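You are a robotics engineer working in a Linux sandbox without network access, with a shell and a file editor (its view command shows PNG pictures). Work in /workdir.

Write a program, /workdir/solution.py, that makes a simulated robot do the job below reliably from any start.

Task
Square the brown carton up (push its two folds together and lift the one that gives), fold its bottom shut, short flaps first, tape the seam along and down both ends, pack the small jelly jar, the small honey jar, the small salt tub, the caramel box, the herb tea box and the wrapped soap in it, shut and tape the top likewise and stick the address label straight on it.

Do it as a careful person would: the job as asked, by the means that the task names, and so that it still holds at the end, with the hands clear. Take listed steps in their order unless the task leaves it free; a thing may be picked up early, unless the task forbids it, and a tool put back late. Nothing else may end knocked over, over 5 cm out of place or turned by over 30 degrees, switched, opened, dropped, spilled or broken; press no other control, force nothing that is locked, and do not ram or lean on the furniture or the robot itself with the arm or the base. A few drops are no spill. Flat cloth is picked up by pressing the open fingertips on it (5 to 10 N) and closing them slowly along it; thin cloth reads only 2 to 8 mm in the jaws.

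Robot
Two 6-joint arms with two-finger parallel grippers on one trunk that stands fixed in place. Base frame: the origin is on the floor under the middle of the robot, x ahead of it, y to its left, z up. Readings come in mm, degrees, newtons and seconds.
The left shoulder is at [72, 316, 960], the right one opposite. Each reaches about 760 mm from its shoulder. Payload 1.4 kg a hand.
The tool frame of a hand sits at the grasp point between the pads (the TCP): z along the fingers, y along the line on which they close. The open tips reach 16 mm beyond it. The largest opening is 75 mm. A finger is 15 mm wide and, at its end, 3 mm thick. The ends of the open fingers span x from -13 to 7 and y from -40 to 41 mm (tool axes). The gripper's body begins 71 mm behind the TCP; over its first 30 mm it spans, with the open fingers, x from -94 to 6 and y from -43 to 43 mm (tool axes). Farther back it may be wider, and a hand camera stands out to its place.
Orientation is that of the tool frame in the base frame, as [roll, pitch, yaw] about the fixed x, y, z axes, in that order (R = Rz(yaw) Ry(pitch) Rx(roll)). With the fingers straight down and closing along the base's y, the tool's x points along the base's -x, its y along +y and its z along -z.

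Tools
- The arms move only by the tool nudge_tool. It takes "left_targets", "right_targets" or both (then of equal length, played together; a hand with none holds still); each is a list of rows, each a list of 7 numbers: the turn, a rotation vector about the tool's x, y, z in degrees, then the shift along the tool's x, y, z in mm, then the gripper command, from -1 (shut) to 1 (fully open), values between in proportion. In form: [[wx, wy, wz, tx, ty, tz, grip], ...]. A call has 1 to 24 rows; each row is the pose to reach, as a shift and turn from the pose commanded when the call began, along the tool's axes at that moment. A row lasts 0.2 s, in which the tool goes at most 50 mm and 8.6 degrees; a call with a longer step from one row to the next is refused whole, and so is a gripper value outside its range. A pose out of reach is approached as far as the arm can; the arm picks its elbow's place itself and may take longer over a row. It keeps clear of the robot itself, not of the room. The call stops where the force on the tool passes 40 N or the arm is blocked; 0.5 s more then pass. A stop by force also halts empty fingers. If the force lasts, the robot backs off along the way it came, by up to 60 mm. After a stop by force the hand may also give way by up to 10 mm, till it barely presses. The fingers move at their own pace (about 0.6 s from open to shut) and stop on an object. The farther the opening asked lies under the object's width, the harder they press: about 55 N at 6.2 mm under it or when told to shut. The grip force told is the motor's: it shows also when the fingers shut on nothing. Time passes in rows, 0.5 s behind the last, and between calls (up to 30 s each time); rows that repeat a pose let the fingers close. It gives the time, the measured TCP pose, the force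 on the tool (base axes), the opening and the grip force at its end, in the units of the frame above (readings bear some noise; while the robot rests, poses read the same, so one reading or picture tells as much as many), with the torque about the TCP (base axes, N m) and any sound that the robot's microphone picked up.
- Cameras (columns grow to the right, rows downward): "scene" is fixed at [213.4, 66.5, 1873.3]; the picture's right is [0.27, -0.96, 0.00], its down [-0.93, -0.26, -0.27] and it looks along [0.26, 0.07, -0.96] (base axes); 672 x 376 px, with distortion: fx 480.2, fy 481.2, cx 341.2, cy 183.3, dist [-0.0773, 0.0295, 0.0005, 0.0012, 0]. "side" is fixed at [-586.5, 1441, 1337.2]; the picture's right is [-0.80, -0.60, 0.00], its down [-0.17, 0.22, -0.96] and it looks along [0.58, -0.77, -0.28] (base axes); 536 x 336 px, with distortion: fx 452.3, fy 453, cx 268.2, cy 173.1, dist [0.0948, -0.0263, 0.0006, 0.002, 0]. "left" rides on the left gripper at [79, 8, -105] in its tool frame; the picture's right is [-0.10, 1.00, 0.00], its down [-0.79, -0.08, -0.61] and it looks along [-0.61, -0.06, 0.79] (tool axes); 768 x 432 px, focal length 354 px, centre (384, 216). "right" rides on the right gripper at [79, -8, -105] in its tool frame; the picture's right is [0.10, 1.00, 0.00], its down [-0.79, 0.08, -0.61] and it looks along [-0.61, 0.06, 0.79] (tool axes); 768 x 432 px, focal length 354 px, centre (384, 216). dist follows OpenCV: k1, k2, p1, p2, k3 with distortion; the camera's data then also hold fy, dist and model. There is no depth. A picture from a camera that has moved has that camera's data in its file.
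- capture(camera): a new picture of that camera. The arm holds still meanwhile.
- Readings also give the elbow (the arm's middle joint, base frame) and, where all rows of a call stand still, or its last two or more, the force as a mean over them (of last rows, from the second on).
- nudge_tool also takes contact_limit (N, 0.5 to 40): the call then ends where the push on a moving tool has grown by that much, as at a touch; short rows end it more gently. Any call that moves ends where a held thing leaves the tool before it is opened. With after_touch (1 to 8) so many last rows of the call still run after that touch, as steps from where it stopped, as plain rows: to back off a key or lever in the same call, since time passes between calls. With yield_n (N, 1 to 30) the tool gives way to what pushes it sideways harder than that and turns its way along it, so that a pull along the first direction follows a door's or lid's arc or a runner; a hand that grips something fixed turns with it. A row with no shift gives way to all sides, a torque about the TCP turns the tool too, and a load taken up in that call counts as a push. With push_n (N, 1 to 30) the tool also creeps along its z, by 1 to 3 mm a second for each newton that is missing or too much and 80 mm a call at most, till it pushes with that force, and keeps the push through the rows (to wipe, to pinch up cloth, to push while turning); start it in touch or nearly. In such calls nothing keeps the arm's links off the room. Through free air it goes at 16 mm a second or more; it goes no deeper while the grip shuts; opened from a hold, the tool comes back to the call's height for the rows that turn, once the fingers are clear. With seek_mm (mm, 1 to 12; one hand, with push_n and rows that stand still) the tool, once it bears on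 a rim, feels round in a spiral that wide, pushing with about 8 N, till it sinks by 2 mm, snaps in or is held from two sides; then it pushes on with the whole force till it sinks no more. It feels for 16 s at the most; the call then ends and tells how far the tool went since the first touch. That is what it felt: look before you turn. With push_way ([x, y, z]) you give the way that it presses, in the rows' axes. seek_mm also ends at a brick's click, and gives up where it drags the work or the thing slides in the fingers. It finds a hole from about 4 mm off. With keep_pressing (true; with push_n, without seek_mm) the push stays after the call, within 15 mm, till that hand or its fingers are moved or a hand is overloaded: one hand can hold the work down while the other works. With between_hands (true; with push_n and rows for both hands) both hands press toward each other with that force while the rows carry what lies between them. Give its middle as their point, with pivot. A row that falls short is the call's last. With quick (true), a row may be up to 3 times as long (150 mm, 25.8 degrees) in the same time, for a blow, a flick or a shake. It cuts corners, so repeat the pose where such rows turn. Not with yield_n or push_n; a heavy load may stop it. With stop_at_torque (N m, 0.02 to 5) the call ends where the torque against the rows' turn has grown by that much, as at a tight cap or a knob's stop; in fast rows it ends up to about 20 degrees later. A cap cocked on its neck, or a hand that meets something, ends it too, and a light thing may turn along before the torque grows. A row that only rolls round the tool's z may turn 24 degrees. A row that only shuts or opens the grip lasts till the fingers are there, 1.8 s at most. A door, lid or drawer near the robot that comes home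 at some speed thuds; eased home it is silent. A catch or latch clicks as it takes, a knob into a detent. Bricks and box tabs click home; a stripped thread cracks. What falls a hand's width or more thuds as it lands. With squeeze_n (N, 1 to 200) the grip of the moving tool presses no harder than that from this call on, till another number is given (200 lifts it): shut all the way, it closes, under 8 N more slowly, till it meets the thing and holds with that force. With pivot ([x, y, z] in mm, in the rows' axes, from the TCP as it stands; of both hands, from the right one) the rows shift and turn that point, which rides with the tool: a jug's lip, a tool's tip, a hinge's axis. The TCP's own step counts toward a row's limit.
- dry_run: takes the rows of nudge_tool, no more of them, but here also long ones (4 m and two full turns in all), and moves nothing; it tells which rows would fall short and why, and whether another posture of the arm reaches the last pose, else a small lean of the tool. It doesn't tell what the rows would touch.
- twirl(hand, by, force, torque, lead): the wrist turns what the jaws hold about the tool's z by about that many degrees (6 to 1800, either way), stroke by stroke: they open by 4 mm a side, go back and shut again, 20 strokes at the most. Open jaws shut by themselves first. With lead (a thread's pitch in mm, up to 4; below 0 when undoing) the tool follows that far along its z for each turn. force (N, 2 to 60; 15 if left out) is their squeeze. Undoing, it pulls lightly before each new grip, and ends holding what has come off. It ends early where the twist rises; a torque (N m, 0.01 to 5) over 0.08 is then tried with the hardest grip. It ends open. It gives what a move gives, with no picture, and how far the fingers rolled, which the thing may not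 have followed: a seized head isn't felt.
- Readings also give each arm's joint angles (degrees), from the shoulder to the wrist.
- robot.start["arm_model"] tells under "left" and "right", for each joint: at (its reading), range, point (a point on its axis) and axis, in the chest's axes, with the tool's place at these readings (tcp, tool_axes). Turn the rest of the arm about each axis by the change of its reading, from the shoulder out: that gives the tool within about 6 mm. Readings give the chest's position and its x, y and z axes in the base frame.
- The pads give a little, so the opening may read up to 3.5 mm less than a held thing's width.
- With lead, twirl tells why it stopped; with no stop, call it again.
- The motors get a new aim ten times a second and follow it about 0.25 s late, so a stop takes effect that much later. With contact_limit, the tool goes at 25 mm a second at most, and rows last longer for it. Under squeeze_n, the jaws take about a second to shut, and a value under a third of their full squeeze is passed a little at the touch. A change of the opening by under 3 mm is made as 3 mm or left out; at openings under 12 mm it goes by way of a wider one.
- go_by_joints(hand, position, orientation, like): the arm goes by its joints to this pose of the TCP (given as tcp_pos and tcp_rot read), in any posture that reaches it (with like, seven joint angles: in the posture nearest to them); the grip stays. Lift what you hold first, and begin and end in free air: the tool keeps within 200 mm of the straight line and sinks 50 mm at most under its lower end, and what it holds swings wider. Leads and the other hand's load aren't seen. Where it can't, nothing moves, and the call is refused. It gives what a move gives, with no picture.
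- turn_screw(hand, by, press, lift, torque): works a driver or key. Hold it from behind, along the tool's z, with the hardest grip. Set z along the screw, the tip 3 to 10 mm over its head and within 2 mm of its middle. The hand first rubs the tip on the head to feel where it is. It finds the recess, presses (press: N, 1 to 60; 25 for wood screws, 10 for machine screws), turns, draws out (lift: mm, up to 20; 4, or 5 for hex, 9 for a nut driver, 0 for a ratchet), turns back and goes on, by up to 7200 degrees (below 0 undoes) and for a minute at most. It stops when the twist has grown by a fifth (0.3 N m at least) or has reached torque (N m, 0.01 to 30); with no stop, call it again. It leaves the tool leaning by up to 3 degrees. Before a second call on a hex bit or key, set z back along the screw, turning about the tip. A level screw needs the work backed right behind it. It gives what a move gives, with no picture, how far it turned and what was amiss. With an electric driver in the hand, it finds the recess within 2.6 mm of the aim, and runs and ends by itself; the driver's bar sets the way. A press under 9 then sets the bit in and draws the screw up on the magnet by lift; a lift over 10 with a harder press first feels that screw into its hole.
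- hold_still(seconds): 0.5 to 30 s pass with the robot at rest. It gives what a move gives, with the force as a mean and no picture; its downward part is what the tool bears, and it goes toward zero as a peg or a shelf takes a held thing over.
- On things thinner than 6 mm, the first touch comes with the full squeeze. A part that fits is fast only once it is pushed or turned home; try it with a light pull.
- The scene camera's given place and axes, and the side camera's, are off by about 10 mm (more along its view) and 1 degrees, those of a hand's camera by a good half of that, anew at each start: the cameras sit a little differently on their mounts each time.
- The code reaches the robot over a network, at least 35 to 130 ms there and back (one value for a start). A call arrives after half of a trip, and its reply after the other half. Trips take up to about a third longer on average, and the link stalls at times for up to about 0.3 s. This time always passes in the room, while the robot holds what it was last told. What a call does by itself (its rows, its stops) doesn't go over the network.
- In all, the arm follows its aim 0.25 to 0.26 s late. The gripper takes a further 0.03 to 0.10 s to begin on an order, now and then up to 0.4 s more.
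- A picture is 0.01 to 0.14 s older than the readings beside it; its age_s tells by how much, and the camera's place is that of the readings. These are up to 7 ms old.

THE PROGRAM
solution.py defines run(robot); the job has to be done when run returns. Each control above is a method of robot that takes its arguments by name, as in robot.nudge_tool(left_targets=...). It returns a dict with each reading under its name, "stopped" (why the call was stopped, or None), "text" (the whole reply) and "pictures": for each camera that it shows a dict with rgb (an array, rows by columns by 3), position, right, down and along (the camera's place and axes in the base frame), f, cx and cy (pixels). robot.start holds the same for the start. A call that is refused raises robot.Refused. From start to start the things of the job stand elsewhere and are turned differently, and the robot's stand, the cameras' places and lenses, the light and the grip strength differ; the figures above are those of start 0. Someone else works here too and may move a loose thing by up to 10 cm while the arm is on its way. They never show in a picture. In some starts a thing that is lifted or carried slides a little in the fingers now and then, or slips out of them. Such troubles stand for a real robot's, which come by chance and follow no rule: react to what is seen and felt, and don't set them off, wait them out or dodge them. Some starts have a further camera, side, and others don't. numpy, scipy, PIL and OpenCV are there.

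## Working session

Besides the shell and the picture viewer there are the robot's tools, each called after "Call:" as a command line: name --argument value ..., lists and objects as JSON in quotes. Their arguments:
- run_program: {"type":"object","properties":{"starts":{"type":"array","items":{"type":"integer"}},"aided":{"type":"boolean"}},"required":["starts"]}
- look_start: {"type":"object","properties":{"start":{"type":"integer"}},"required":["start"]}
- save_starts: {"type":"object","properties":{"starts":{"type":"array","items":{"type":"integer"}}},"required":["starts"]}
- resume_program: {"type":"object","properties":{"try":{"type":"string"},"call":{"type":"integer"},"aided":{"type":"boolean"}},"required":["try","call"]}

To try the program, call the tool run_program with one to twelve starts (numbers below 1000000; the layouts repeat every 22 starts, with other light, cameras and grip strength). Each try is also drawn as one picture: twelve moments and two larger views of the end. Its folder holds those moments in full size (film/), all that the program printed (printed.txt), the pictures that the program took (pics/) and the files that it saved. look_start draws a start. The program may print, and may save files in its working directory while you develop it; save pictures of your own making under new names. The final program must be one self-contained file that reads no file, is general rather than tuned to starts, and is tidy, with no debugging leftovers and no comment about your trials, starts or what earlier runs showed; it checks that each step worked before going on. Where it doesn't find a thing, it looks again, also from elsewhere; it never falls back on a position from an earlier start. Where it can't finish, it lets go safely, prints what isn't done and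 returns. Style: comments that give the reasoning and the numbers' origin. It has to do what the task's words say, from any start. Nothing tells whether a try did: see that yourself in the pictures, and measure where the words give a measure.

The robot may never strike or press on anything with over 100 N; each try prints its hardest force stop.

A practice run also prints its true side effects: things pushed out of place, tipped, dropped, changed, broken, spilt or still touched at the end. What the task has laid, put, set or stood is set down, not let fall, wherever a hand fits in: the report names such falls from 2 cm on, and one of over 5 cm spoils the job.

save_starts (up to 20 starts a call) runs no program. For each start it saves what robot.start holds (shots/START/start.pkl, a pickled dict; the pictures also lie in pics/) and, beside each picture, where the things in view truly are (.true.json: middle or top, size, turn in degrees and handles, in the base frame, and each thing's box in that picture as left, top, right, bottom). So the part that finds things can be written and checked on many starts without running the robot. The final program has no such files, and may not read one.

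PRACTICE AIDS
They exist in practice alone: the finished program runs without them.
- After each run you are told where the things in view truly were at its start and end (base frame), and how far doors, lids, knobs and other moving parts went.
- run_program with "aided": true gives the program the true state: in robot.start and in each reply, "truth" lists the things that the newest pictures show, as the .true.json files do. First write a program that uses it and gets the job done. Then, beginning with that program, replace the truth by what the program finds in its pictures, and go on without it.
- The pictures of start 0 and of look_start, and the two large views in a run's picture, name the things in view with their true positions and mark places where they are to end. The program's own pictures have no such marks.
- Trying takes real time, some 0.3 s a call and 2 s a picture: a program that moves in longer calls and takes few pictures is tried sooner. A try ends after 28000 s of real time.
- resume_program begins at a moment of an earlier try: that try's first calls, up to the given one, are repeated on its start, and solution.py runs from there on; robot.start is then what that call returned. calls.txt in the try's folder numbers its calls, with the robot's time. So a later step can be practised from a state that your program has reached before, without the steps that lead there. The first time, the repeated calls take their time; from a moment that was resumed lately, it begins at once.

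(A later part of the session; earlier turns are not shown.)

```bash
cd /workdir; cat src/h_fold.py; cat dev/ed.py dev/m.py dev/hooks.py
```

```text
# =====================================================================================
# Folding the four flaps that are on top. The empty carton slides at under 1 N, so one hand
# always takes up what the other pushes. Flaps spring back to about 0.6 of how far they went,
# which is why each is held until the next one lies over it.
# =====================================================================================
TORQUE = {'a': 0.27, 'n': 0.4}  # N m that bend a short and a long flap


def crease(carton, key):
    """The middle of a flap's crease, the way out of the carton there, and the way along the crease."""
    middle, half, axes = carton.panels(carton.x)[0][FLAPS.index(key)]
    run, up, out = axes.T
    return middle + up * half[1] - out * CARD / 2, out, run


def on_flap(carton, key, angle, radius, over=4, along=0):
    hinge, out, run = crease(carton, key)
    return hinge + radius * (Z * cosd(angle) - out * sind(angle)) + over * (out * cosd(angle) + Z * sind(angle)) + along * run


def slope(out, R):
    """How far the hand's outline leans over a flap that it pushes inward, from the vertical."""
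    roots = grid((-80, 2), (-26, 26), [-66]) @ R.T
    return np.degrees(np.arctan2(-roots @ out, roots[:, 2]).max())


def plough(carton, key, R, angle, along=0):
    """The fingertip's place and push with which the hand's outline holds a flap's edge at this angle."""
    out = crease(carton, key)[1]
    lean = max(slope(out, R), angle)
    radius = FLAP * cosd(lean - angle) if lean > angle else FLAP - 17
    return (on_flap(carton, key, angle, FLAP, along=along) - 17 * (Z * cosd(lean) - out * sind(lean)),
            -(out * cosd(lean) + Z * sind(lean)) * TORQUE[key[0]] * 1000 / radius)


def astride(carton, lean, twist=0):
    """Tool axes that close across the left long flap, which is bent in by `twist`, with the tips leant ahead."""
    _, out, run = crease(carton, 'n+')
    return frame((out * sind(twist) - Z * cosd(twist)) * cosd(lean) + run * sind(lean), out * cosd(twist) + Z * sind(twist))


def inner_tip(gap):
    return TIP - Y * (max(gap, 4) / 2 + 1.5)


def lift(bot, *arms, height=90):
    plans = {}
    for arm in arms:
        p, R = arm.aim
        plans[arm] = arm.plan([(p + Z * height, arm.reaching(R, p + Z * height), None, 0 * X)], step=30)
    bot.play(plans)


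def pusher(arm, carton, key, along, tilt, az, camera):
    """Tool axes, given against the seam's heading, for a push from over this flap's edge to where it lies flat."""
    return arm.reaching(leaning(tilt, carton.x[2] + az, carton.x[2] + camera), on_flap(carton, key, 0, 95, 22, along),
                        on_flap(carton, key, 90, 57, 0, along), point=TIP)


def press_down(bot, heights):
    """The hands bear on harder until their points, which are aimed lower, are down: {arm: (point, height)}.

    Tells whether they press there, give or take the 7 mm by which an arm's place is in doubt.
    """
    for _ in range(4):
        if any(arm.at(point)[2] > height for arm, (point, height) in heights.items()):
            bot.play({arm: arm.steer((None,) * 4, point) for arm, (point, _) in heights.items()})
    return all(arm.at(point)[2] <= height + 7 and arm.felt(point)[2] < -2 for arm, (point, height) in heights.items())


def far_pusher(bot):
    return pusher(bot.right, bot.carton, 'a+', 0, 40, 55, -96)


def fold_far(bot):
    """The right hand ploughs the far flap in while the left one holds the near flap.

    The flap's corner rubs on a long flap until it has wedged the walls square. In the empty
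    carton it is overbent, so that it rests low enough to keep them so.
    """
    L, R, carton = bot.left, bot.right, bot.carton
    deepest = 118 if carton.state == 'on flaps' else 104
    for _ in range(3):
        hover(bot, carton, lambda: {R: (on_flap(carton, 'a+', 0, 120, 35), far_pusher(bot))}, -1, TIP)
        A = R.aim[1]
        bot.move(R, plough(carton, 'a+', A, -12)[0] + Z * 3, A, point=TIP, step=25)
        bot.creep(R, [(p, None, None, f * min(0.8, 0.3 + angle / 30)) for angle in np.linspace(0, deepest, 10)
                      for p, f in [plough(carton, 'a+', A, angle)]],
                  answer=lambda push: L.plan([(None, None, None, -0.7 * push * LEVEL)], rows=1))
        down = press_down(bot, {R: (TIP, carton.top[2] - 6)})
        bot.play({R: R.plan([(plough(carton, 'a+', A, 70)[0] + Z * 5, None, None, 0 * X), (hook(carton, A)[0] + Z * 30,)],
                            TIP, rows=2), L: L.plan([(None, None, None, 0 * X)], rows=3)})
        if down:
            return carton.expect(far=0.6 * deepest - 8)
    raise Failed('the far flap did not fold')


def hook(carton, R):
    """The right fingertip's place and push as a backstop over the far crease."""
    hinge, out, _ = crease(carton, 'a+')
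    lean = slope(out, R)
    return hinge + 3 * out + 2 * Z - 20 * (Z * cosd(lean) - out * sind(lean)), -3 * (out + Z * np.tan(np.radians(lean)))


def heel(gap):
    """The corner with which the left hand's inner finger, leaning, bears on the near flap."""
    return inner_tip(gap) + 7 * X


def sweep_end(carton):
    """The left hand's pose 15 mm beyond the farthest that it reaches in folding."""
    (hinge, out, run), R = crease(carton, 'a-'), astride(carton, 15)
    return hinge - out * 57 + run * 14 + Z * 46 - R @ inner_tip(75), R


def bend_near(bot):
    """The left hand stands astride the left long flap and sweeps the near flap down with its inner finger.

    The hand is nearly upright, because one that leans into its push ducks and jams. The right hand is the backstop.
    """
    L, R, carton = bot.left, bot.right, bot.carton
    hinge, out, run = crease(carton, 'a-')
    hinge, tip, A = hinge + 14 * run, inner_tip(75), far_pusher(bot)
    stop, hold = hook(carton, A)
    bot.play({L: L.plan([(hinge + out * 20 + Z * 100, astride(carton, 15), 1)], tip, by_joints=True),
              R: R.plan([(stop + Z * 30, A)], TIP)})
    bot.play({L: L.plan([(hinge + out * 14 + Z * 56,)], tip, rows=3), R: R.plan([(stop, None, None, 0.2 * hold)], TIP, rows=3)})
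    # Inward and up from the crease (mm), push inward and down (N):
    steps = ((0, 56, 2, 0), (14, 55, 3.3, 0), (30, 51, 3.5, .8), (42, 44, 3.3, 1.8), (50, 33, 3, 3), (55, 20, 2, 4),
             (57, 8, 1, 4.6), (57, 1, 0, 4.8))
    bot.creep(L, [(hinge - out * d + Z * h, None, None, -out * level - Z * down) for d, h, level, down in steps], tip,
              answer=lambda push: R.plan([(None, None, None, hold * np.clip(-push @ out / 3.3, 0.2, 1.5))], TIP, rows=1))
    press_down(bot, {L: (tip, hinge[2] + 7)})
    st(bot)
    bot.play({L: L.plan([(hinge - out * 52 + Z * 27, None, None, 0 * X), (hinge - out * 34 + Z * 52,)], tip, rows=2),
              R: R.plan([(stop + Z * 30, None, None, 0 * X), (on_flap(carton, 'a+', 40, 60, 6),)], TIP, rows=2)})
    carton.expect(near=50)


def on_near(carton, angle, across):
    """The heel's place on the near flap: so near the crease that the palm stays behind the end of the long flap."""
    return on_flap(carton, 'a-', angle, 31, along=across)


def press_short(bot):
    """Presses both bent short flaps flat, and tells whether they lie so. A fingertip doesn't slide on the card,
    it drags the carton along: hence each follows its flap's arc.
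    """
    L, R, carton = bot.left, bot.right, bot.carton
    bot.move(L, on_near(carton, 10, 40) + Z * 10, astride(carton, 46), opening(60), point=heel(60))
    glance(bot, None, L, R)
    hinge, out, _ = crease(carton, 'a-')
    bot.play({L: L.plan([(on_near(carton, 35, 47), astride(carton, 46, 4), opening(52))], heel(52), rows=2),
              R: R.plan([(on_flap(carton, 'a+', 45, 60, 6),)], TIP, rows=2)})
    for angle in (57, 70, 81, 90, 97, 97):
        push = -(out * cosd(angle) + Z * sind(angle)) * min(7.5, (angle - 50) / 5.5)
        bot.play({L: L.steer((on_near(carton, angle, 47), None, None, push), heel(52)),
                  R: R.steer((on_flap(carton, 'a+', angle, 60), None, None, -4 * Z * (angle > 70)))})
    down = press_down(bot, {L: (heel(52), hinge[2] + 4), R: (TIP, hinge[2] + 3)})
    st(bot)
    return down


HELD = 48  # the left long flap's angle in the hand; from there on it keeps the short flaps under the right one


def twist_left(bot):
    """The left hand shuts on the left long flap and twists it in, until it keeps the short ones down by itself."""
    L, R, carton = bot.left, bot.right, bot.carton
    bot.creep(L, [(on_near(carton, 97, 55), astride(carton, 46, 8), opening(40), None)], heel(40), rows=2)
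    push, rows = Z * L.pushing[2], []
    for gap, across, twist in ((33, 58, 16), (27, 61, 24), (20, 65, 32), (13, 68, 41), (7, 70, 49), (0, 70, 57)):
        rows += L.plan([(on_near(carton, 97, across), astride(carton, 46, twist), opening(gap), push)], heel(gap), rows=1)
    bot.play({L: rows})
    lift(bot, R)
    bot.move(L, on_near(carton, 97, 70), astride(carton, 46, HELD), point=heel(0))
    st(bot)
    return 1 < L.gap < 12


def long_pusher(bot, arm):
    """This hand's long flap, where along it the hand pushes, and the tool axes that leave the other hand room."""
    key, along, *axes = ('n+', -52, 50, 8, -160) if arm is bot.left else ('n-', 40, 28, 70, -150)
    return key, along, pusher(arm, bot.carton, key, along, *axes)


def bend_long(bot, arm, start):
    """Ploughs this hand's long flap flat from the angle at which it stands, and keeps it pressed."""
    carton, (key, along, A) = bot.carton, long_pusher(bot, arm)
    bot.go(arm, plough(carton, key, A, start, along)[0] + Z * 35 + crease(carton, key)[1] * 8, A, -1, point=TIP)
    bot.creep(arm, [(p, None, None, f * np.clip((angle - start + 8) / 30, 0, 0.8)) for angle in np.linspace(start - 10, 92, 7)
                    for p, f in [plough(carton, key, A, angle, along)]])
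    bot.move(arm, force=-10 * Z, rows=2)
    st(bot)


def sweep_right(bot):
    """Folds the right long flap against the left hand's hold on the other one. Tells whether it went down."""
    L, R, carton = bot.left, bot.right, bot.carton
    key, along, _ = long_pusher(bot, R)
    A = pusher(R, carton, key, along, 24, 13, -132)  # not leaning into the push
    bot.go(R, plough(carton, key, A, 0, along)[0] + Z * 35 + crease(carton, key)[1] * 12, A, -1, point=TIP)
    glance(bot, None, R)
    (hinge, out, run), placed = crease(carton, key), carton.x.copy()
    grip, axes, held, B = L.at(heel(0)), L.pose()[1], L.aim[0] + L.aim[1] @ heel(0), L.aim[1]
    bot.move(R, hinge + run * along + out * 18 + Z * 60, point=TIP, step=25)
    # Inward and up from the crease (mm), push inward and down (N), and the left flap's angle, which has to make way:
    for d, h, level, down, twist in ((-8, 60, 2, 1, HELD), (3, 59, 4.5, 2.5, HELD), (14, 57, 5.5, 3.5, 41), (28, 51, 6, 4, 33),
                                     (41, 42, 5.5, 5, 33), (50, 30, 4.5, 6.5, 33), (55, 17, 3, 7.5, 33), (57, 6, 1.5, 9, 33),
                                     (57, 2, 0, 12, 33)):
        turn = rotvec(L.pose()[1] @ axes.T)[2]  # the carton goes with the hand that holds it
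        carton.x[:3] = (L.at(heel(0)) + rot(Z, turn) @ (placed[:3] - grip)) * LEVEL + Z * (placed[2] + turn)
        hinge, out, run = crease(carton, key)
        rows = R.steer((hinge + run * along - out * d + Z * h, None, None, -out * level - Z * down), most=16)
        # The left hand answers as if it reached to where the push is: that takes up its torque too.
        C, reach = rot(toward(placed[2]), twist - HELD) @ B, R.at(TIP) - held
        bot.play({R: rows, L: L.plan([(held + reach, C, None, -0.85 * rows[-1][2][0] * LEVEL - 2 * Z)], heel(0) + reach @ C, rows=1)})
        if norm(R.pose()[0] - R.aim[0]) > 36:
            break
    st(bot)
    if R.at(TIP)[2] < carton.top[2] + 16:
        return True
    bot.move_both((held, rot(toward(placed[2]), 9) @ B, None, -4 * Z), (R.at(heel(0)) + out * 30 + Z * 30, None, None, 0 * X),
                  point=heel(0), rows=5)
    bot.move(L, held, B, point=heel(0))
    return False


def fold_long(bot):
    L, R, carton = bot.left, bot.right, bot.carton
    if not any(sweep_right(bot) for _ in range(3)):
        raise Failed('the right long flap did not fold')
    carton.expect(right=92, left=30)
    bot.move(R, R.at(TIP), long_pusher(bot, R)[2], force=-10 * Z, point=TIP)
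    bot.move(L, *L.pose(), force=0 * X, rows=3)
    bot.move(L, grip=opening(25))
    bot.move(L, L.aim[0] - L.aim[1][:, 2] * 70)
    bend_long(bot, L, 28)
    lift(bot, L, R)


def astray(carton, place):
    return norm((carton.x[:3] - place) * V(1, 1, 5))


def shove(bot, place, within=22):
    """Pushes the folded carton to its place with a fingertip, each time on the spot of wall that lies farthest out."""
    carton = bot.carton
    spots = V(*[(along, side * HALF, carton.placed(carton.x)[0][2] - TABLE - 12) for along in (-80, 80) for side in (-1, 1)])
    spots = np.r_[spots, spots[:2] * Z + V(-X, X) * (LONG / 2 + CARD)]

    def best_push(p, inward, depth):
        Rs = V(*[leaning(tilt, heading(inward) + az, camera) for tilt in (-15, 5, 30, 45, 60) for az in range(-60, 61, 30)
                 for camera in range(0, 360, 30)])
        there = bot.obstacles(carton) + Carton(np.r_[carton.x[:2] + inward[:2] * depth, carton.x[2:]], carton.state).blocks()
        merits = V(*[np.minimum(bot.rate(arm, (p - inward * 20 - Rs @ TIP)[:, None], Rs[:, None], 0, bot.obstacles()),
                                bot.rate(arm, (p + inward * depth - Rs @ TIP)[:, None], Rs[:, None], 0, there, 10) + 10)
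                     for arm in bot.arms])
        i, j = np.unravel_index(merits.argmax(), merits.shape)
        return depth + 5 * min(0, merits[i, j] - 22), bot.arms[i], Rs[j], p, inward, depth

    for _ in range(10):
        if astray(carton, place) < within:
            return
        ps, inwards = local(carton.x, spots), V(Y, -Y, Y, -Y, X, -X) @ rot(Z, carton.x[2]).T
        depths = ((local(place, spots) - ps) * inwards).sum(1)
        depths *= min(1, 50 / depths.max())
        merit, arm, R, p, inward, depth = max((best_push(*push) for push in zip(ps, inwards, depths) if push[2] > 0),
                                              key=lambda push: push[0])
        if merit < -30:
            break
        bot.go(arm, p - inward * 20, R, -1, point=TIP)
        bot.creep(arm, [(p + inward * d, None, None, 0 * X) for d in (*np.arange(0, depth, 12), depth, depth)], most=7)
        bot.move(arm, p + inward * (depth - 20), force=0 * X, point=TIP, rows=3)
        carton.x[:2] += inward[:2] * depth / 2
        watch(bot, arm)
        follow(bot, carton, None, *bot.arms)
    if astray(carton, place) > within + 18:
        raise Failed('the carton could not be pushed into place')


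def fold_short(bot):
    """Begins with the near flap in the left hand, and ends with the left long flap there."""
    L, R, carton = bot.left, bot.right, bot.carton
    fold_far(bot)
    bot.move(L, grip=0)
    lift(bot, L, height=50)
    glance(bot, None, L, R)
    for _ in range(3):
        bend_near(bot)
        if press_short(bot) and twist_left(bot):
            return carton.expect(left=HELD, far=86, near=90)
        bot.move(L, L.at(0 * X), astride(carton, 46), opening(50), 0 * X)
        bot.move(L, L.aim[0] - L.aim[1][:, 2] * 60)
        lift(bot, L, R, height=70)
        follow(bot, carton, None, L, R)
    raise Failed('the short flaps did not fold')


def check_fold(bot):
    """Let go, folded long flaps rest at about 50 degrees. One that stands steeper is bent again."""
    for _ in range(3):
        x, state = bot.carton.x[:4], bot.carton.state
        recognise(bot, *(Carton(np.r_[x, 88, 88, angles], state) for angles in ((51, 51), (51, 10), (20, 51))), sure=1)
        angles = dict(zip(bot.arms, bot.carton.x[6:]))
        if min(angles.values()) > 35:
            return
        for arm in sorted(angles, key=angles.get, reverse=True):
            bend_long(bot, arm, angles[arm])
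        lift(bot, *bot.arms)
    raise Failed('the long flaps did not fold')


def fold(bot):
    fold_short(bot)
    fold_long(bot)
    check_fold(bot)
def sub(f,a,b):
    f='/workdir/src/'+f+'.py' if '/' not in f else f
    s=open(f).read(); assert s.count(a)==1,(f,a[:60],s.count(a)); open(f,'w').write(s.replace(a,b))
def cut(f,a,b,new):
    """replaces from a up to (not including) b; b None = end"""
    f='/workdir/src/'+f+'.py' if '/' not in f else f
    s=open(f).read(); assert s.count(a)==1,(f,a[:60],s.count(a)); i=s.index(a); j=len(s) if b is None else s.index(b,i+1)
    open(f,'w').write(s[:i]+new+s[j:])
def s_long(bot):
    fold_long(bot); check_fold(bot)
def s_home(bot):
    return_gun(bot); rest(bot)
def s_open(bot):
    square_up(bot)
DEV["rolllog"]=1
DSTEPS=[('survey',s_survey),('open',square_up),('stand',stand_on_flaps),
 ('fold',fold_short),('long',s_long),('seal',lambda b:seal(b,b.places['bottom'])),('turn',turn_over),('pack',pack),
 ('slide',lambda b:slide(b,b.places['folding top']-4*Z)),('fold2',fold_short),('long2',s_long),('seal2',lambda b:seal(b,b.places['top'])),('label',stick_label),('home',s_home)]
def run(robot): stages(robot,DSTEPS)
# ---------------- dev hooks (never in the final file) ----------------
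import pickle,glob,sys,time,os,json,traceback
np.set_printoptions(precision=1,suppress=True,linewidth=200)
_log=open('log.txt','w',buffering=1) if os.path.basename(os.getcwd())[:3].isdigit() else sys.stdout
def LOG(*a): print(*a,file=_log)
DEV={'n':0,'truth':{},'tn':{},'pics':[]}
_call=Bot.call
def _c(self,name,**kw):
    r=_call(self,name,**kw); DEV['n']+=1
    if name=='capture':
        for t in r.get('truth',[]): DEV['truth'][t['name']]=t; DEV['tn'][t['name']]=DEV['n']
        DEV['pics'].append(dict(n=DEV['n'],cam=kw['camera'],pic={k:v for k,v in r['pictures'][kw['camera']].items() if k!='rgb'},r=dict({k:v for k,v in self.reading.items() if k not in('pictures','text','arm_model')},truth=r.get('truth',[])),
            arms={a.name:{k:(np.copy(getattr(a,k)) if k in('lag','error') else getattr(a,k)) for k in('lag','error','load','push','held')} for a in self.arms},scene_error=self.scene_error.copy(),stage=DEV.get('stage'),things=[(type(t).__name__,t.name,getattr(t,'state',None),None if t.x is None else np.copy(t.x)) for t in self.things]))
    if name=='go_by_joints': a=getattr(self,kw['hand']); LOG('      anchored',((a.joints()-a.goal)/STICTION).round(1),round(r['clock']))
    ex=[l for l in r['text'].split('\n') if any(w in l for w in('heard','leant','out of reach','slip','left the'))]
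    if ex and ex[0].endswith('heard: rip') and not r.get('stopped'): LOG('   r rip')
    elif r.get('stopped') or ex: LOG('   !',DEV['n'],r.get('stopped') or '',' '.join(ex).replace('out of reach, approached as far as the arm can','')[:150])
    return r
Bot.call=_c
def _who():
    f=sys._getframe(2); o=[]
    while f and len(o)<2:
        if f.f_code.co_name not in('move','move_both','creep','play','_p','<listcomp>','<dictcomp>','<lambda>'): o.append(f'{f.f_code.co_name}')
        f=f.f_back
    return '<'.join(o)
_play=Bot.play
QUIET=('guide','swing')
def _p(self,plans,**kw):
    clear={a:self.clearance(a,np.array([r[0] for r in pl]),(pl[-1][1]+1)*37.5,self.room+[b for t in self.things if t.x is not None and t.name in('instruction board','label') for b in t.blocks()],True).min() for a,pl in plans.items()}
    ok=_play(self,plans,**kw)
    if _who().startswith('go<'):
        for a in plans:
            d=(a.joints()-a.goal)/STICTION
            if abs(d).max()>2.5: LOG('      dq',d.round(1))
    if _who().split('<')[0] not in QUIET: LOG(f"#{DEV['n']} t{self.reading['clock']:.0f} {_who()}",*[f"| {a.name[0]} {a.at(TIP).round().astype(int)} e{(a.pose()[0]-a.aim[0]).round().astype(int)} f{a.felt(a.push[1] if a.push is not None else TIP).round(1)} g{a.gap:.0f}"+(f' CLEAR{clear[a]:.0f}' if clear[a]<5 else '') for a in plans])
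    elif DEV.get('rolllog',0):
        R=self.right; M=rot(Z,self.carton.x[2]); LOG('   r',DEV['n'],roller(self).round(),'e',((R.at(ROLLER_IN_HAND)-R.aim[0]-R.aim[1]@ROLLER_IN_HAND)@M).round(),'p',(R.pushing@M).round(),'L',((self.left.at(TIP)-self.carton.top)@M).round())
    return ok
Bot.play=_p
NAMES={'herb tea box':'herb tea box','jelly jar':'small jelly jar','salt tub':'small salt tub','caramel box':'caramel box','honey jar':'small honey jar','soap':'wrapped soap','label':'address label','tape gun':'red tape gun'}
def err(t,T):
    u=T.get(NAMES.get(t.name))
    if t.name=='flat carton' and 'brown carton' in T: u=T['brown carton']; return t.x-np.r_[(V(*u['centre'])+toward(u['yaw'])*75)[:2],u['yaw']]
    if u is None or t.x is None: return None
    if t.name=='tape gun': return np.r_[t.x[:2]-u['handles'][0][:2],wrap(t.x[2]-u['yaw'])]
    if t.name=='label': return np.r_[t.x[:2]-u['centre'][:2],wrap(t.x[2]-u['yaw']-90)]
    return np.r_[t.x[:2]-u['centre'][:2],0 if t.round else wrap(t.x[2]-u['yaw'],90 if 'tea' in t.name else 180)]
def ctruth(fresh=3):
    T={k:t for k,t in DEV['truth'].items() if DEV['tn'][k]>DEV['n']-fresh}; o=''
    for k in ('brown carton','brown carton inside'):
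        if k in T: t=T[k]; o+=f" {k[6:7]}{k[13:15]} {[int(v) for v in t.get('centre',t.get('top'))]} yaw {t.get('yaw')} tilt {t.get('tilt')};"
    for k,t in sorted(T.items(),key=lambda kt:kt[0].split()[::-1]):
        if 'now' in t: o+=' '+''.join(w[0] for w in k.split()[2:4])+f"={t['now']:.0f}"
    return o
def st(bot,cam='scene'): bot.call('capture',camera=cam); LOG('      TRUE',ctruth(1))
def save(bot,name):
    robot,bot.robot,r=bot.robot,None,bot.reading; bot.reading=None
    pickle.dump((DEV['n'],r['clock'],r['left_tcp_pos'],r['right_tcp_pos'],DEV['truth']),open(f'ck_{name}.key','wb'))
    arms=[{k:v for k,v in a.__dict__.items() if k!='bot'} for a in bot.arms]
    def flat(v):
        if isinstance(v,Thing): return ('THING',id(v),type(v).__name__,{k:(('FN',x.__name__) if callable(x) else x) for k,x in v.__dict__.items()})
        if isinstance(v,Arm): return ('ARM',v.name)
        return [flat(x) for x in v] if isinstance(v,list) else v
    pickle.dump((arms,{k:flat(v) for k,v in bot.__dict__.items() if k not in('left','right','arms','robot','reading')}),open(f'ck_{name}.pkl','wb'))
    bot.robot,bot.reading=robot,r; LOG(f'CKPT {name} call {DEV["n"]} t {r["clock"]:.0f}')
def load(bot,f):
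    arms,rest_=pickle.load(open(f,'rb')); made={}
    for a,d in zip(bot.arms,arms): a.__dict__.update(d)
    def un(v):
        if isinstance(v,tuple) and len(v) and isinstance(v[0],str):
            if v[0]=='FN': return globals()[v[1]]
            if v[0]=='ARM': return getattr(bot,v[1])
            if v[0]=='THING':
                if v[1] not in made: t=made[v[1]]=object.__new__(globals()[v[2]]); t.__dict__.update({k:un(x) for k,x in v[3].items()})
                return made[v[1]]
        return [un(x) for x in v] if isinstance(v,list) else v
    bot.__dict__.update({k:un(v) for k,v in rest_.items()})
    if not bot.greys: bot.greys={k:[V(95,90,86)] for k in('left','right','scene')}
def restore(bot):
    r=bot.reading
    if r['clock']<1: return None
    for f in sorted(sorted(glob.glob('/workdir/runs/*/ck_*.key'))[::-1],key=lambda f:round(abs(pickle.load(open(f,'rb'))[1]-r['clock']),1)):
        n,c,l,rr,T=pickle.load(open(f,'rb'))
        if abs(c-r['clock'])<1.5 and norm(V(*l)-r['left_tcp_pos'])<1 and norm(V(*rr)-r['right_tcp_pos'])<1:
            load(bot,f[:-3]+'pkl'); DEV['n']=n; DEV['truth']=T; DEV['tn']={k:-99 for k in T}; LOG('restored',f); return os.path.basename(f)[3:-4]
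    raise Exception('no checkpoint')
def stages(robot,steps):
    bot=Bot(robot); at=restore(bot)
    try:
        for name,f in steps:
            if at and name!=at: continue
            at=None; DEV['stage']=name; save(bot,name); f(bot)
        save(bot,'end'); print('DONE',round(bot.reading['clock']))
    except Exception as e:
        LOG('FAILED',DEV['stage'],traceback.format_exc()[-900:] if not isinstance(e,Failed) else e); print('FAILED',DEV['stage'],repr(e)[:200])
    pickle.dump(DEV['pics'],open('pics.pkl','wb'))
def report(bot):
    for t in bot.things:
        e=err(t,DEV['truth']); LOG('   ',t.name,None if t.x is None else t.x.round(),'err',e,round(t.support,2),t.found)

_follow=follow
def follow(bot,thing,*cams):
    t0=time.process_time(); d=_follow(bot,thing,*cams)
    LOG(f'    saw {thing.name} {thing.x.round()} moved {d:.0f} sup {thing.support:.2f}/{thing.found} sc {getattr(thing,'score',0):.2f} cpu {time.process_time()-t0:.1f} err',err(thing,DEV['truth']),ctruth(len(cams)) if isinstance(thing,Carton) else ''); return d
_glance=glance
def glance(bot,*cams):
    x=bot.carton.x; _glance(bot,*cams); t=bot.carton; LOG(f'    glance {t.x.round()} moved {norm(t.x[:2]-x[:2]):.0f} sup {t.support:.2f}/{t.found}',ctruth(len(cams)))
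def s_survey(bot):
    survey(bot,look_round(bot)); report(bot); LOG('fence',bot.fence,'edge',bot.edge,bot.scene_error)
def gt(bot):
    bot.call('capture',camera='scene'); g=DEV['truth'].get('red tape gun'); c=bot.carton; _,a,n,_=c.placed(c.x); M=np.c_[a,n,Z]
    LOG('      roller',((bot.right.at(ROLLER_IN_HAND)-c.top)@M).round(),'f',(bot.right.felt(ROLLER_IN_HAND)@M).round(),'gun',groller(g,c,M) if DEV['tn'].get('red tape gun')==DEV['n'] else '',ctruth(1).split('cin')[-1][:62])

def groller(g,c,M):
    h=V(*g['handles'][0]); d=unit(V(*g['centre'])-h); w=unit(np.cross(d@M*V(1,0,1)@M.T,Z)); w=M[:,1]*1.0
    u=rot(w,11)@d; v=rot(w,-90)@u
    return 'true',((h+235*u-33*v-c.top)@M).round().tolist(),g['tilt']

def tt(bot,step):
    if not DEV.get('turnlog'): return
    L,R=bot.arms; m=local(bot.carton.x,V(step[0],0,step[1])); M=rot(Z,bot.carton.x[2])
    bot.call('capture',camera='scene'); T=DEV['truth']; t=T.get('brown carton',{}); u=T.get('brown carton inside',{}); d=(V(*u['top'])-V(*t['centre']))@M
    LOG([int(v) for v in step],'L',((L.at(TIP)-m)@M).round(),'R',((R.at(PAD)-m)@M).round(),'wall',((V(*t['centre'])-m)@M).round() if DEV['tn']['brown carton']==DEV['n'] else '',round(np.degrees(np.arctan2(d[0],d[2]))) if DEV['tn']['brown carton inside']==DEV['n'] else '')

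def it(bot):
    if not hasattr(bot.robot,'capture'): return
    bot.call('capture',camera='scene'); T=DEV['truth']; u=T.get('brown carton inside'); M=rot(Z,bot.carton.x[2])
    LOG('      ITEMS cin',u['top'],*[f"{k[:5]}{((V(*t['centre'])-u['top'])@M).round().astype(int)} t{t.get('tilt')}" for k,n in NAMES.items() for t in [T.get(n)] if t and DEV['tn'][n]==DEV['n'] and norm(V(*t['centre'])-u['top'])<170])

def lt(bot,*cams):
    if not hasattr(bot.robot,'capture'): return
    for c in cams or ('scene',): bot.call('capture',camera=c)
    T=DEV['truth']; t=T['address label']; c=bot.carton; M=rot(Z,c.x[2]); LOG('      LABEL',DEV['n']-DEV['tn']['address label'],t['centre'],((V(*t['centre'])-c.top)@M).round(),round(wrap(t['yaw']+90-T.get('brown carton',{'yaw':0})['yaw'],180)),t['tilt'],t['foot_top_z'],bot.heard); bot.heard=''
```

```bash
cd /workdir; cat src/a_geom.py src/e_survey.py
```

```text
import re

import cv2
import numpy as np
from scipy.spatial import ConvexHull
from scipy.spatial.transform import Rotation

# =====================================================================================
# Geometry. Lengths are in mm, angles in degrees, forces in N, all in the base frame.
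# =====================================================================================
X, Y, Z = np.eye(3)
LEVEL = np.array([1.0, 1.0, 0.0])
TABLE = 720.0  # height of the packing table


class Failed(Exception):
    """A step could not be done or did not take."""


def V(*a):
    return np.array(a, float)


def norm(v):
    return np.linalg.norm(v, axis=-1)


def unit(v):
    return np.asarray(v, float) / norm(v)[..., None]


def cosd(a):
    return np.cos(np.radians(a))


def sind(a):
    return np.sin(np.radians(a))


def wrap(a, period=360):
    return (a + period / 2) % period - period / 2


def heading(v):
    return np.degrees(np.arctan2(v[..., 1], v[..., 0]))


def toward(az):
    return np.stack([cosd(az), sind(az), 0 * np.asarray(az, float)], -1)


def rv(x):
    return Rotation.from_rotvec(np.radians(x)).as_matrix()


def rot(axis, deg):
    return rv(unit(axis) * deg)


def rotvec(R):
    return np.degrees(Rotation.from_matrix(R).as_rotvec())


def frame(z, y):
    """Tool axes with the fingers along z, closing as nearly along y as can be."""
    z = unit(z)
    y = unit(y - z * (y @ z))
    return np.c_[np.cross(y, z), y, z]


def tool(fwd=0, side=0, spin=0, yaw=0):
    """Fingers down, spun about themselves, then tips leant left, then ahead, then all yawed."""
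    return rot(Z, yaw) @ rot(Y, -fwd) @ rot(X, side) @ rot(Z, spin) @ frame(-Z, Y)


def leaning(tilt, az, camera):
    """Fingers `tilt` off the vertical with their tips toward heading az, the camera toward the other heading."""
    z = toward(az) * sind(tilt) - Z * cosd(tilt)
    return frame(z, np.cross(z, toward(camera) + Z * (toward(camera) @ z) / cosd(tilt)))


def block(middle, half, axes=np.eye(3)):
    return np.asarray(middle, float), np.asarray(half, float), axes


def block_distance(points, box):
    d = abs((points - box[0]) @ box[2]) - box[1]
    return norm(np.maximum(d, 0)) + np.minimum(d.max(-1), 0)


def distance(points, blocks):
    return np.min([block_distance(points, box) for box in blocks], 0)


def corners(box):
    signs = np.array([(i, j, k) for i in (-1, 1) for j in (-1, 1) for k in (-1, 1)])
    return box[0] + (signs * box[1]) @ box[2].T


def drum(middle, radius, z0, z1):
    ring = toward(np.arange(0, 360, 18)) * radius + middle * LEVEL
    return np.r_[ring + Z * z0, ring + Z * z1]


# =====================================================================================
# The arms. Link lengths and joint ranges are those of robot.start["arm_model"].
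# `side` is -1 for the left arm and +1 for the right one, which is its mirror image.
# =====================================================================================
SHOULDER, UPPER, FORE, WRIST, FORE_BEND = 20.0, 264.0, 252.2, 74.0, 13.77
TCP = V(44, 0, 166.3)  # from the wrist's centre, in tool axes
Q_LO, Q_HI = V(-148, -88, 2, -88, 2, -118), V(173, 118, 175, 88, 178, 118)
TIP = V(-3, 0, 16)  # the end of the shut fingers


def base(side):
    return V(60, -300 * side, 960)


def forward(side, q):
    """TCP, tool axes and the skeleton for joint angles q[..., 6]."""
    u = toward(side * q[..., 0])
    n = np.cross(Z, u)

    def ray(elevation):
        return cosd(elevation)[..., None] * u + sind(elevation)[..., None] * Z

    e = 90 - q[..., 1]
    S = base(side) + SHOULDER * u
    E = S + UPPER * ray(e)
    P = E + FORE * ray(e - q[..., 2] + FORE_BEND)
    d = ray(e - q[..., 2] - q[..., 3])
    W = P + WRIST * d
    x5 = np.cross(n, d)
    a5, a6 = side * (q[..., 4:5] - 90), side * q[..., 5:6]
    y5, z = n * cosd(a5) + d * sind(a5), d * cosd(a5) - n * sind(a5)
    R = np.stack([x5 * cosd(a6) + y5 * sind(a6), y5 * cosd(a6) - x5 * sind(a6), z], -1)
    return W + R @ TCP, R, (S, E, P, W, n, x5)


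def inverse(side, p, R):
    """Joint angles (elbow up) and their margin to the nearest limit, below 0 if out of reach."""
    def dot(a, b):
        return (a * b).sum(-1)

    w = p - R @ TCP - base(side)
    az = heading(w)
    u = toward(az)
    n, z = np.cross(Z, u), R[..., 2]
    e = np.degrees(np.arctan2(z[..., 2], dot(z, u)))
    e = np.where(e > 90, e - 360, e)
    d = cosd(e)[..., None] * u + sind(e)[..., None] * Z
    x5 = np.cross(n, d)
    a5 = np.degrees(np.arctan2(-dot(n, z), dot(d, z)))
    a6 = np.degrees(np.arctan2(-dot(x5, R[..., 1]), dot(x5, R[..., 0])))
    r, h = dot(w, u) - SHOULDER - WRIST * cosd(e), w[..., 2] - WRIST * sind(e)
    span = np.hypot(r, h)
    bend = np.degrees(np.arccos(np.clip((span ** 2 - UPPER ** 2 - FORE ** 2) / (2 * UPPER * FORE), -1, 1)))
    e1 = np.degrees(np.arctan2(h, r) + np.arctan2(FORE * sind(bend), UPPER + FORE * cosd(bend)))
    q = np.stack([side * az, 90 - e1, bend + FORE_BEND, wrap(e1 - bend - FORE_BEND - e),
                  90 + side * a5, side * a6], -1)
    # A nearly straight elbow may flip over, so the last 20 degrees count as out of reach.
    elbow = bend - 20 - np.maximum(0, span - UPPER - FORE)
    return q, np.minimum(np.minimum(q - Q_LO, Q_HI - q).min(-1), elbow)


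def joint_axes(side, q):
    p, R, (S, E, P, W, n, x5) = forward(side, q)
    return np.array([side * Z, n, n, n, side * x5, side * R[:, 2]]), np.array([base(side), S, E, P, W, W]), p, R


def lever(side, q, point):
    """Joint torques (N m) per newton at a point given in tool axes: 6 x 3."""
    axes, origins, p, R = joint_axes(side, q)
    return np.cross(axes, (p + R @ point - origins) / 1000)


def own_weight(side, q):
    """Joint torques from the links' weight. The masses are rough: only the pattern matters."""
    axes, o, _, R = joint_axes(side, q)
    torque = np.zeros(6)
    for kg, middle, k in ((1.2, (o[1] + o[2]) / 2, 2), (1.0, (o[2] + o[3]) / 2, 3),
                          (0.5, (o[3] + o[4]) / 2, 4), (0.8, o[4] + R @ V(10, 0, 60), 6)):
        torque[:k] += np.cross(axes[:k], (middle - o[:k]) / 1000) @ (-9.81 * kg * Z)
    return torque


FINGER_ENDS = [0, 1, 2, 9, 10, 11]  # the balls of hand_balls that are meant to touch things
HAND_BALLS = 24


def hand_balls(side, gap):
    """Balls (x, y, z, radius) that cover the fingers, their flared roots, the body and the camera."""
    g, balls = gap / 2, []
    for k in (1, -1):
        balls += [(-3, k * (g + 2), 10, 5), (-5, k * (g + 4), -3, 8), (-8, k * (g + 7), -20, 12),
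                  (-25, k * (g + 8), -35, 13), (-8, k * (g + 12), -47, 15), (-42, k * (g + 12), -54, 15),
                  (-76, k * (g + 12), -56, 15), (-14, k * 25, -72, 20), (-74, k * 25, -72, 20)]
    balls += [(-44, 0, -100, 32), (-44, 0, -135, 32), (-44, 0, -166, 34),
              (82, -8 * side, -108, 20), (10, 0, -135, 8), (45, 0, -128, 8)]
    return np.array(balls, float)


def arm_balls(side, q, gap, held=None):
    """Middles and radii of balls that cover the hand, the links and what the hand holds."""
    p, R, (S, E, P, W, _, x5) = forward(side, q)
    own = hand_balls(side, gap) if held is None else np.r_[hand_balls(side, gap), held]
    links = [W - 70 * x5, (W + P) / 2 - 30 * x5] + [P + (E - P) * t for t in (0, .2, .4, .6, .8, 1)] \
        + [E + (S - E) * t for t in (.2, .4, .6)]
    middles = np.concatenate([p[..., None, :] + np.einsum('...ij,kj->...ki', R, own[:, :3]),
                              np.stack(links, -2)], -2)
    return middles, np.r_[own[:, 3], 40, 38, 38, 36, 36, 36, 42, 52, 42, 36, 36]


# =====================================================================================
# Looking round. The hands take pictures of the flat carton from very different postures:
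# as it must come out at one place in all of them, they tell each arm's errors.
# =====================================================================================
# Postures of the right hand, which the left one takes mirrored: TCP, then lean ahead, lean aside, spin, yaw.
REST = (240, -330, 990, 5, 0, 0, 0)
NEAR, FAR = (310, -350, 975, -6, 0, 0, -8), (400, -320, 960, 5, 10, -35, 0)
WIDE, WIDE_FAR = (310, -500, 990, 0, 0, 0, -35), (420, -480, 980, 10, 0, -20, -20)  # the left side has no fence
SIDEWAYS, AHEAD, ROLLED = (350, -290, 935, 0, 40, 30, 0), (290, -300, 980, 40, -10, 20, 0), (340, -300, 950, 40, 20, 100, 0)
ACROSS, OVER, BEYOND = (350, -30, 910, 30, 40, -30, 0), (330, -40, 920, 20, -20, 30, 0), (490, -40, 950, 40, 10, 90, 0)
WATCH = (300, -240, 1000, 25, 0, 0, 48)  # shows the middle of the table and doesn't hide it from above
ASIDE = (300, -335, 1000, 25, 0, 0, 56)  # the same, and clear of the other hand with the carton
ROUND = ((WIDE, NEAR), (WIDE_FAR, FAR), (SIDEWAYS, ACROSS), (ROLLED, OVER), (ROLLED, BEYOND), (AHEAD, ROLLED),
         (OVER, ROLLED), (BEYOND, AHEAD), (ACROSS, SIDEWAYS), (NEAR, REST))


def posture(arm, numbers):
    x, y, z, ahead, aside, spin, yaw = numbers
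    return V(x, y * arm.side, z), tool(ahead, aside * arm.side, spin * arm.side, yaw * arm.side)


def rest(bot, *arms, grip=None):
    """Takes the hands out of the way of the work and of the scene camera."""
    for arm in arms or bot.arms:
        if norm(arm.aim[0] - posture(arm, REST)[0]) > 5:
            bot.go(arm, *posture(arm, REST), grip)


def look_round(bot):
    views = []
    for pair in ((REST, REST),) + ROUND:
        moved = [arm for arm, new in zip(bot.arms, pair) if norm(arm.aim[0] - posture(arm, new)[0]) > 5]
        bot.move_both(*[(*posture(arm, new), 1) for arm, new in zip(bot.arms, pair)], by_joints=True)
        views += [bot.look(arm) for arm in moved + [None] * (not views)]
    return views


def calibrate(bot, views, things, reaches):
    fit(views, things, bot.things, reaches, calibrate=True)
    for view in views:
        view.place()


def rough_errors(arm, views, sheet):
    """Draws errors at random, ever nearer to the best so far: the fit needs the sheet within 30 px to begin with."""
    rims = [rim(185 + out, 127 + out, 10) for out in (-30, -12, 12, 30)]
    points, signs = local(sheet.x, np.concatenate(rims)), np.repeat((1, 1, -1, -1), len(rims[0]))
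    random = np.random.default_rng(0)

    def merit(error):
        for view in views:
            view.eye, view.axes = view.pose(error)
        total, count = sightings(views, card, points)
        return signs @ (total - count / 2) - norm((error - arm.usual) / arm.spread) ** 2

    for scale in (0.7, 0.5, 0.4, 0.3, 0.2):
        arm.error[:] = max([arm.error, *arm.error + scale * arm.spread * random.normal(size=(50, len(arm.error)))], key=merit)


def survey(bot, views):
    for arm in bot.arms:
        find_mount(arm, [v for v in views if v.arm is arm])
    for view in views:
        view.place()
    bot.carton = Sheet()
    poses = grid(np.arange(250, 720, 12), np.arange(-350, 400, 12), Sheet.yaws)
    score = bot.carton.search(views[:5], poses)
    if score.max() < 0.25:
        raise Failed('the flat carton is not to be seen')
    bot.carton.x = poses[score.argmax()]
    bot.things = [bot.carton]
    fit([view for view in views if not view.arm], bot.things, reaches=(12, 8, 5))
    for arm in bot.arms:
        rough_errors(arm, [view for view in views if view.arm is arm], bot.carton)
    calibrate(bot, views, bot.things, (30, 20, 12))
    calibrate(bot, views, bot.things, (8, 5, 3))
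    bot.board, bot.gun, bot.label, bot.items = Board(), Gun(), Label(), [Item(name) for name in GOODS]
    bot.fence = find_fence(views)
    bot.room.append(block((600, bot.fence - 100, 1000), (900, 100, 1000)))
    for thing in [bot.board, bot.gun, bot.label] + bot.items:
        locate(bot, views, thing)
        bot.things.append(thing)
    calibrate(bot, views, [t for t in bot.things if t is not bot.board and t.x is not None], (4, 3, 3))
    for thing in bot.things:
        if thing.x is None and thing is not bot.board:
            look_for(bot, thing, views, bot.arms)
    # The table reaches at least as near to the robot as what lies on it.
    bot.edge = min(corners(bot.carton.blocks()[0])[:, 0].min() + 15, min(item.p[0] for item in bot.items) - 30)


def watch(bot, *arms, where=WATCH):
    """Takes the hands to where they see the work."""
    for arm in arms:
        if norm(arm.aim[0] - posture(arm, where)[0]) > 5:
            bot.go(arm, *posture(arm, where), 1)


def look_for(bot, thing, views, arms):
    """Searches for a thing with more and more pictures from these arms: for goods, on the whole table."""
    for pair in ((WATCH, WATCH), (WIDE, NEAR), (WIDE_FAR, FAR), (SIDEWAYS, ACROSS)):
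        for arm in arms:
            bot.go(arm, *posture(arm, pair[arm is bot.right]), 1)
        views = views + [bot.look(camera) for camera in (None, *arms)]
        if locate(bot, views, thing, None if isinstance(thing, Item) else thing.x, 230):
            return
    raise Failed(f'the {thing.name} is not to be seen')


def follow(bot, thing, *cameras):
    """Finds a thing afresh, as it may have been moved, and tells how far.

    A camera is an arm, or None for the scene. If the arms had to go and look for it, the answer is infinite.
    """
    before = thing.x
    views = [bot.look(camera) for camera in cameras]
    if not thing.confirm(views, bot.things, before[:3]) or thing.support < thing.enough[0] + 0.12:
        thing.x = before
        views += [bot.look(camera) for camera in (None, *bot.arms) if camera not in cameras]
        if not locate(bot, views, thing, before):
            look_for(bot, thing, [], [arm for arm in cameras if arm])
            return np.inf
    return norm(thing.x[:2] - before[:2])


def glance(bot, *cameras):
    """Follows the carton while a hand holds and partly hides it. It cannot have gone far, so a poor fit is dropped."""
    carton, before = bot.carton, bot.carton.x
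    fit([bot.look(camera) for camera in cameras], [carton], bot.things, (14, 10, 7, 5, 3), spread=V(10, 10, 5, 3, 4, 4, 4, 4))
    if carton.support < 0.55 or carton.found < 60:
        carton.x = before


def recognise(bot, *cartons, sure=0.75):
    """Looks which of these ways the carton stands, each with its likely place. The first is the one expected."""
    watch(bot, *bot.arms)
    views = [bot.look(camera) for camera in (None, *bot.arms)]

    def merit(carton):
        bot.things[0] = bot.carton = carton
        return locate(bot, views, carton, carton.x) * carton.support

    merits = [merit(cartons[0])]
    if merits[0] < sure:
        merits += [merit(carton) - 0.05 for carton in cartons[1:]]
    bot.things[0] = bot.carton = cartons[np.argmax(merits)]
    LOG('    recognise', bot.carton.state, np.round(merits, 2).tolist(), bot.carton.x.round())
    if max(merits) <= 0:
        look_for(bot, bot.carton, views, bot.arms)


def hover(bot, thing, poses, grip, point=0 * X, also=()):
    """Takes hands to their poses(), which depend on where the thing is, and looks from there until it has stayed put."""
    for _ in range(4):
        for arm, pose in poses().items():
            bot.go(arm, *pose, grip, point=point)
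        if follow(bot, thing, None, *poses(), *also) < 20:
            return
    raise Failed(f'the {thing.name} does not stay in its place')
```

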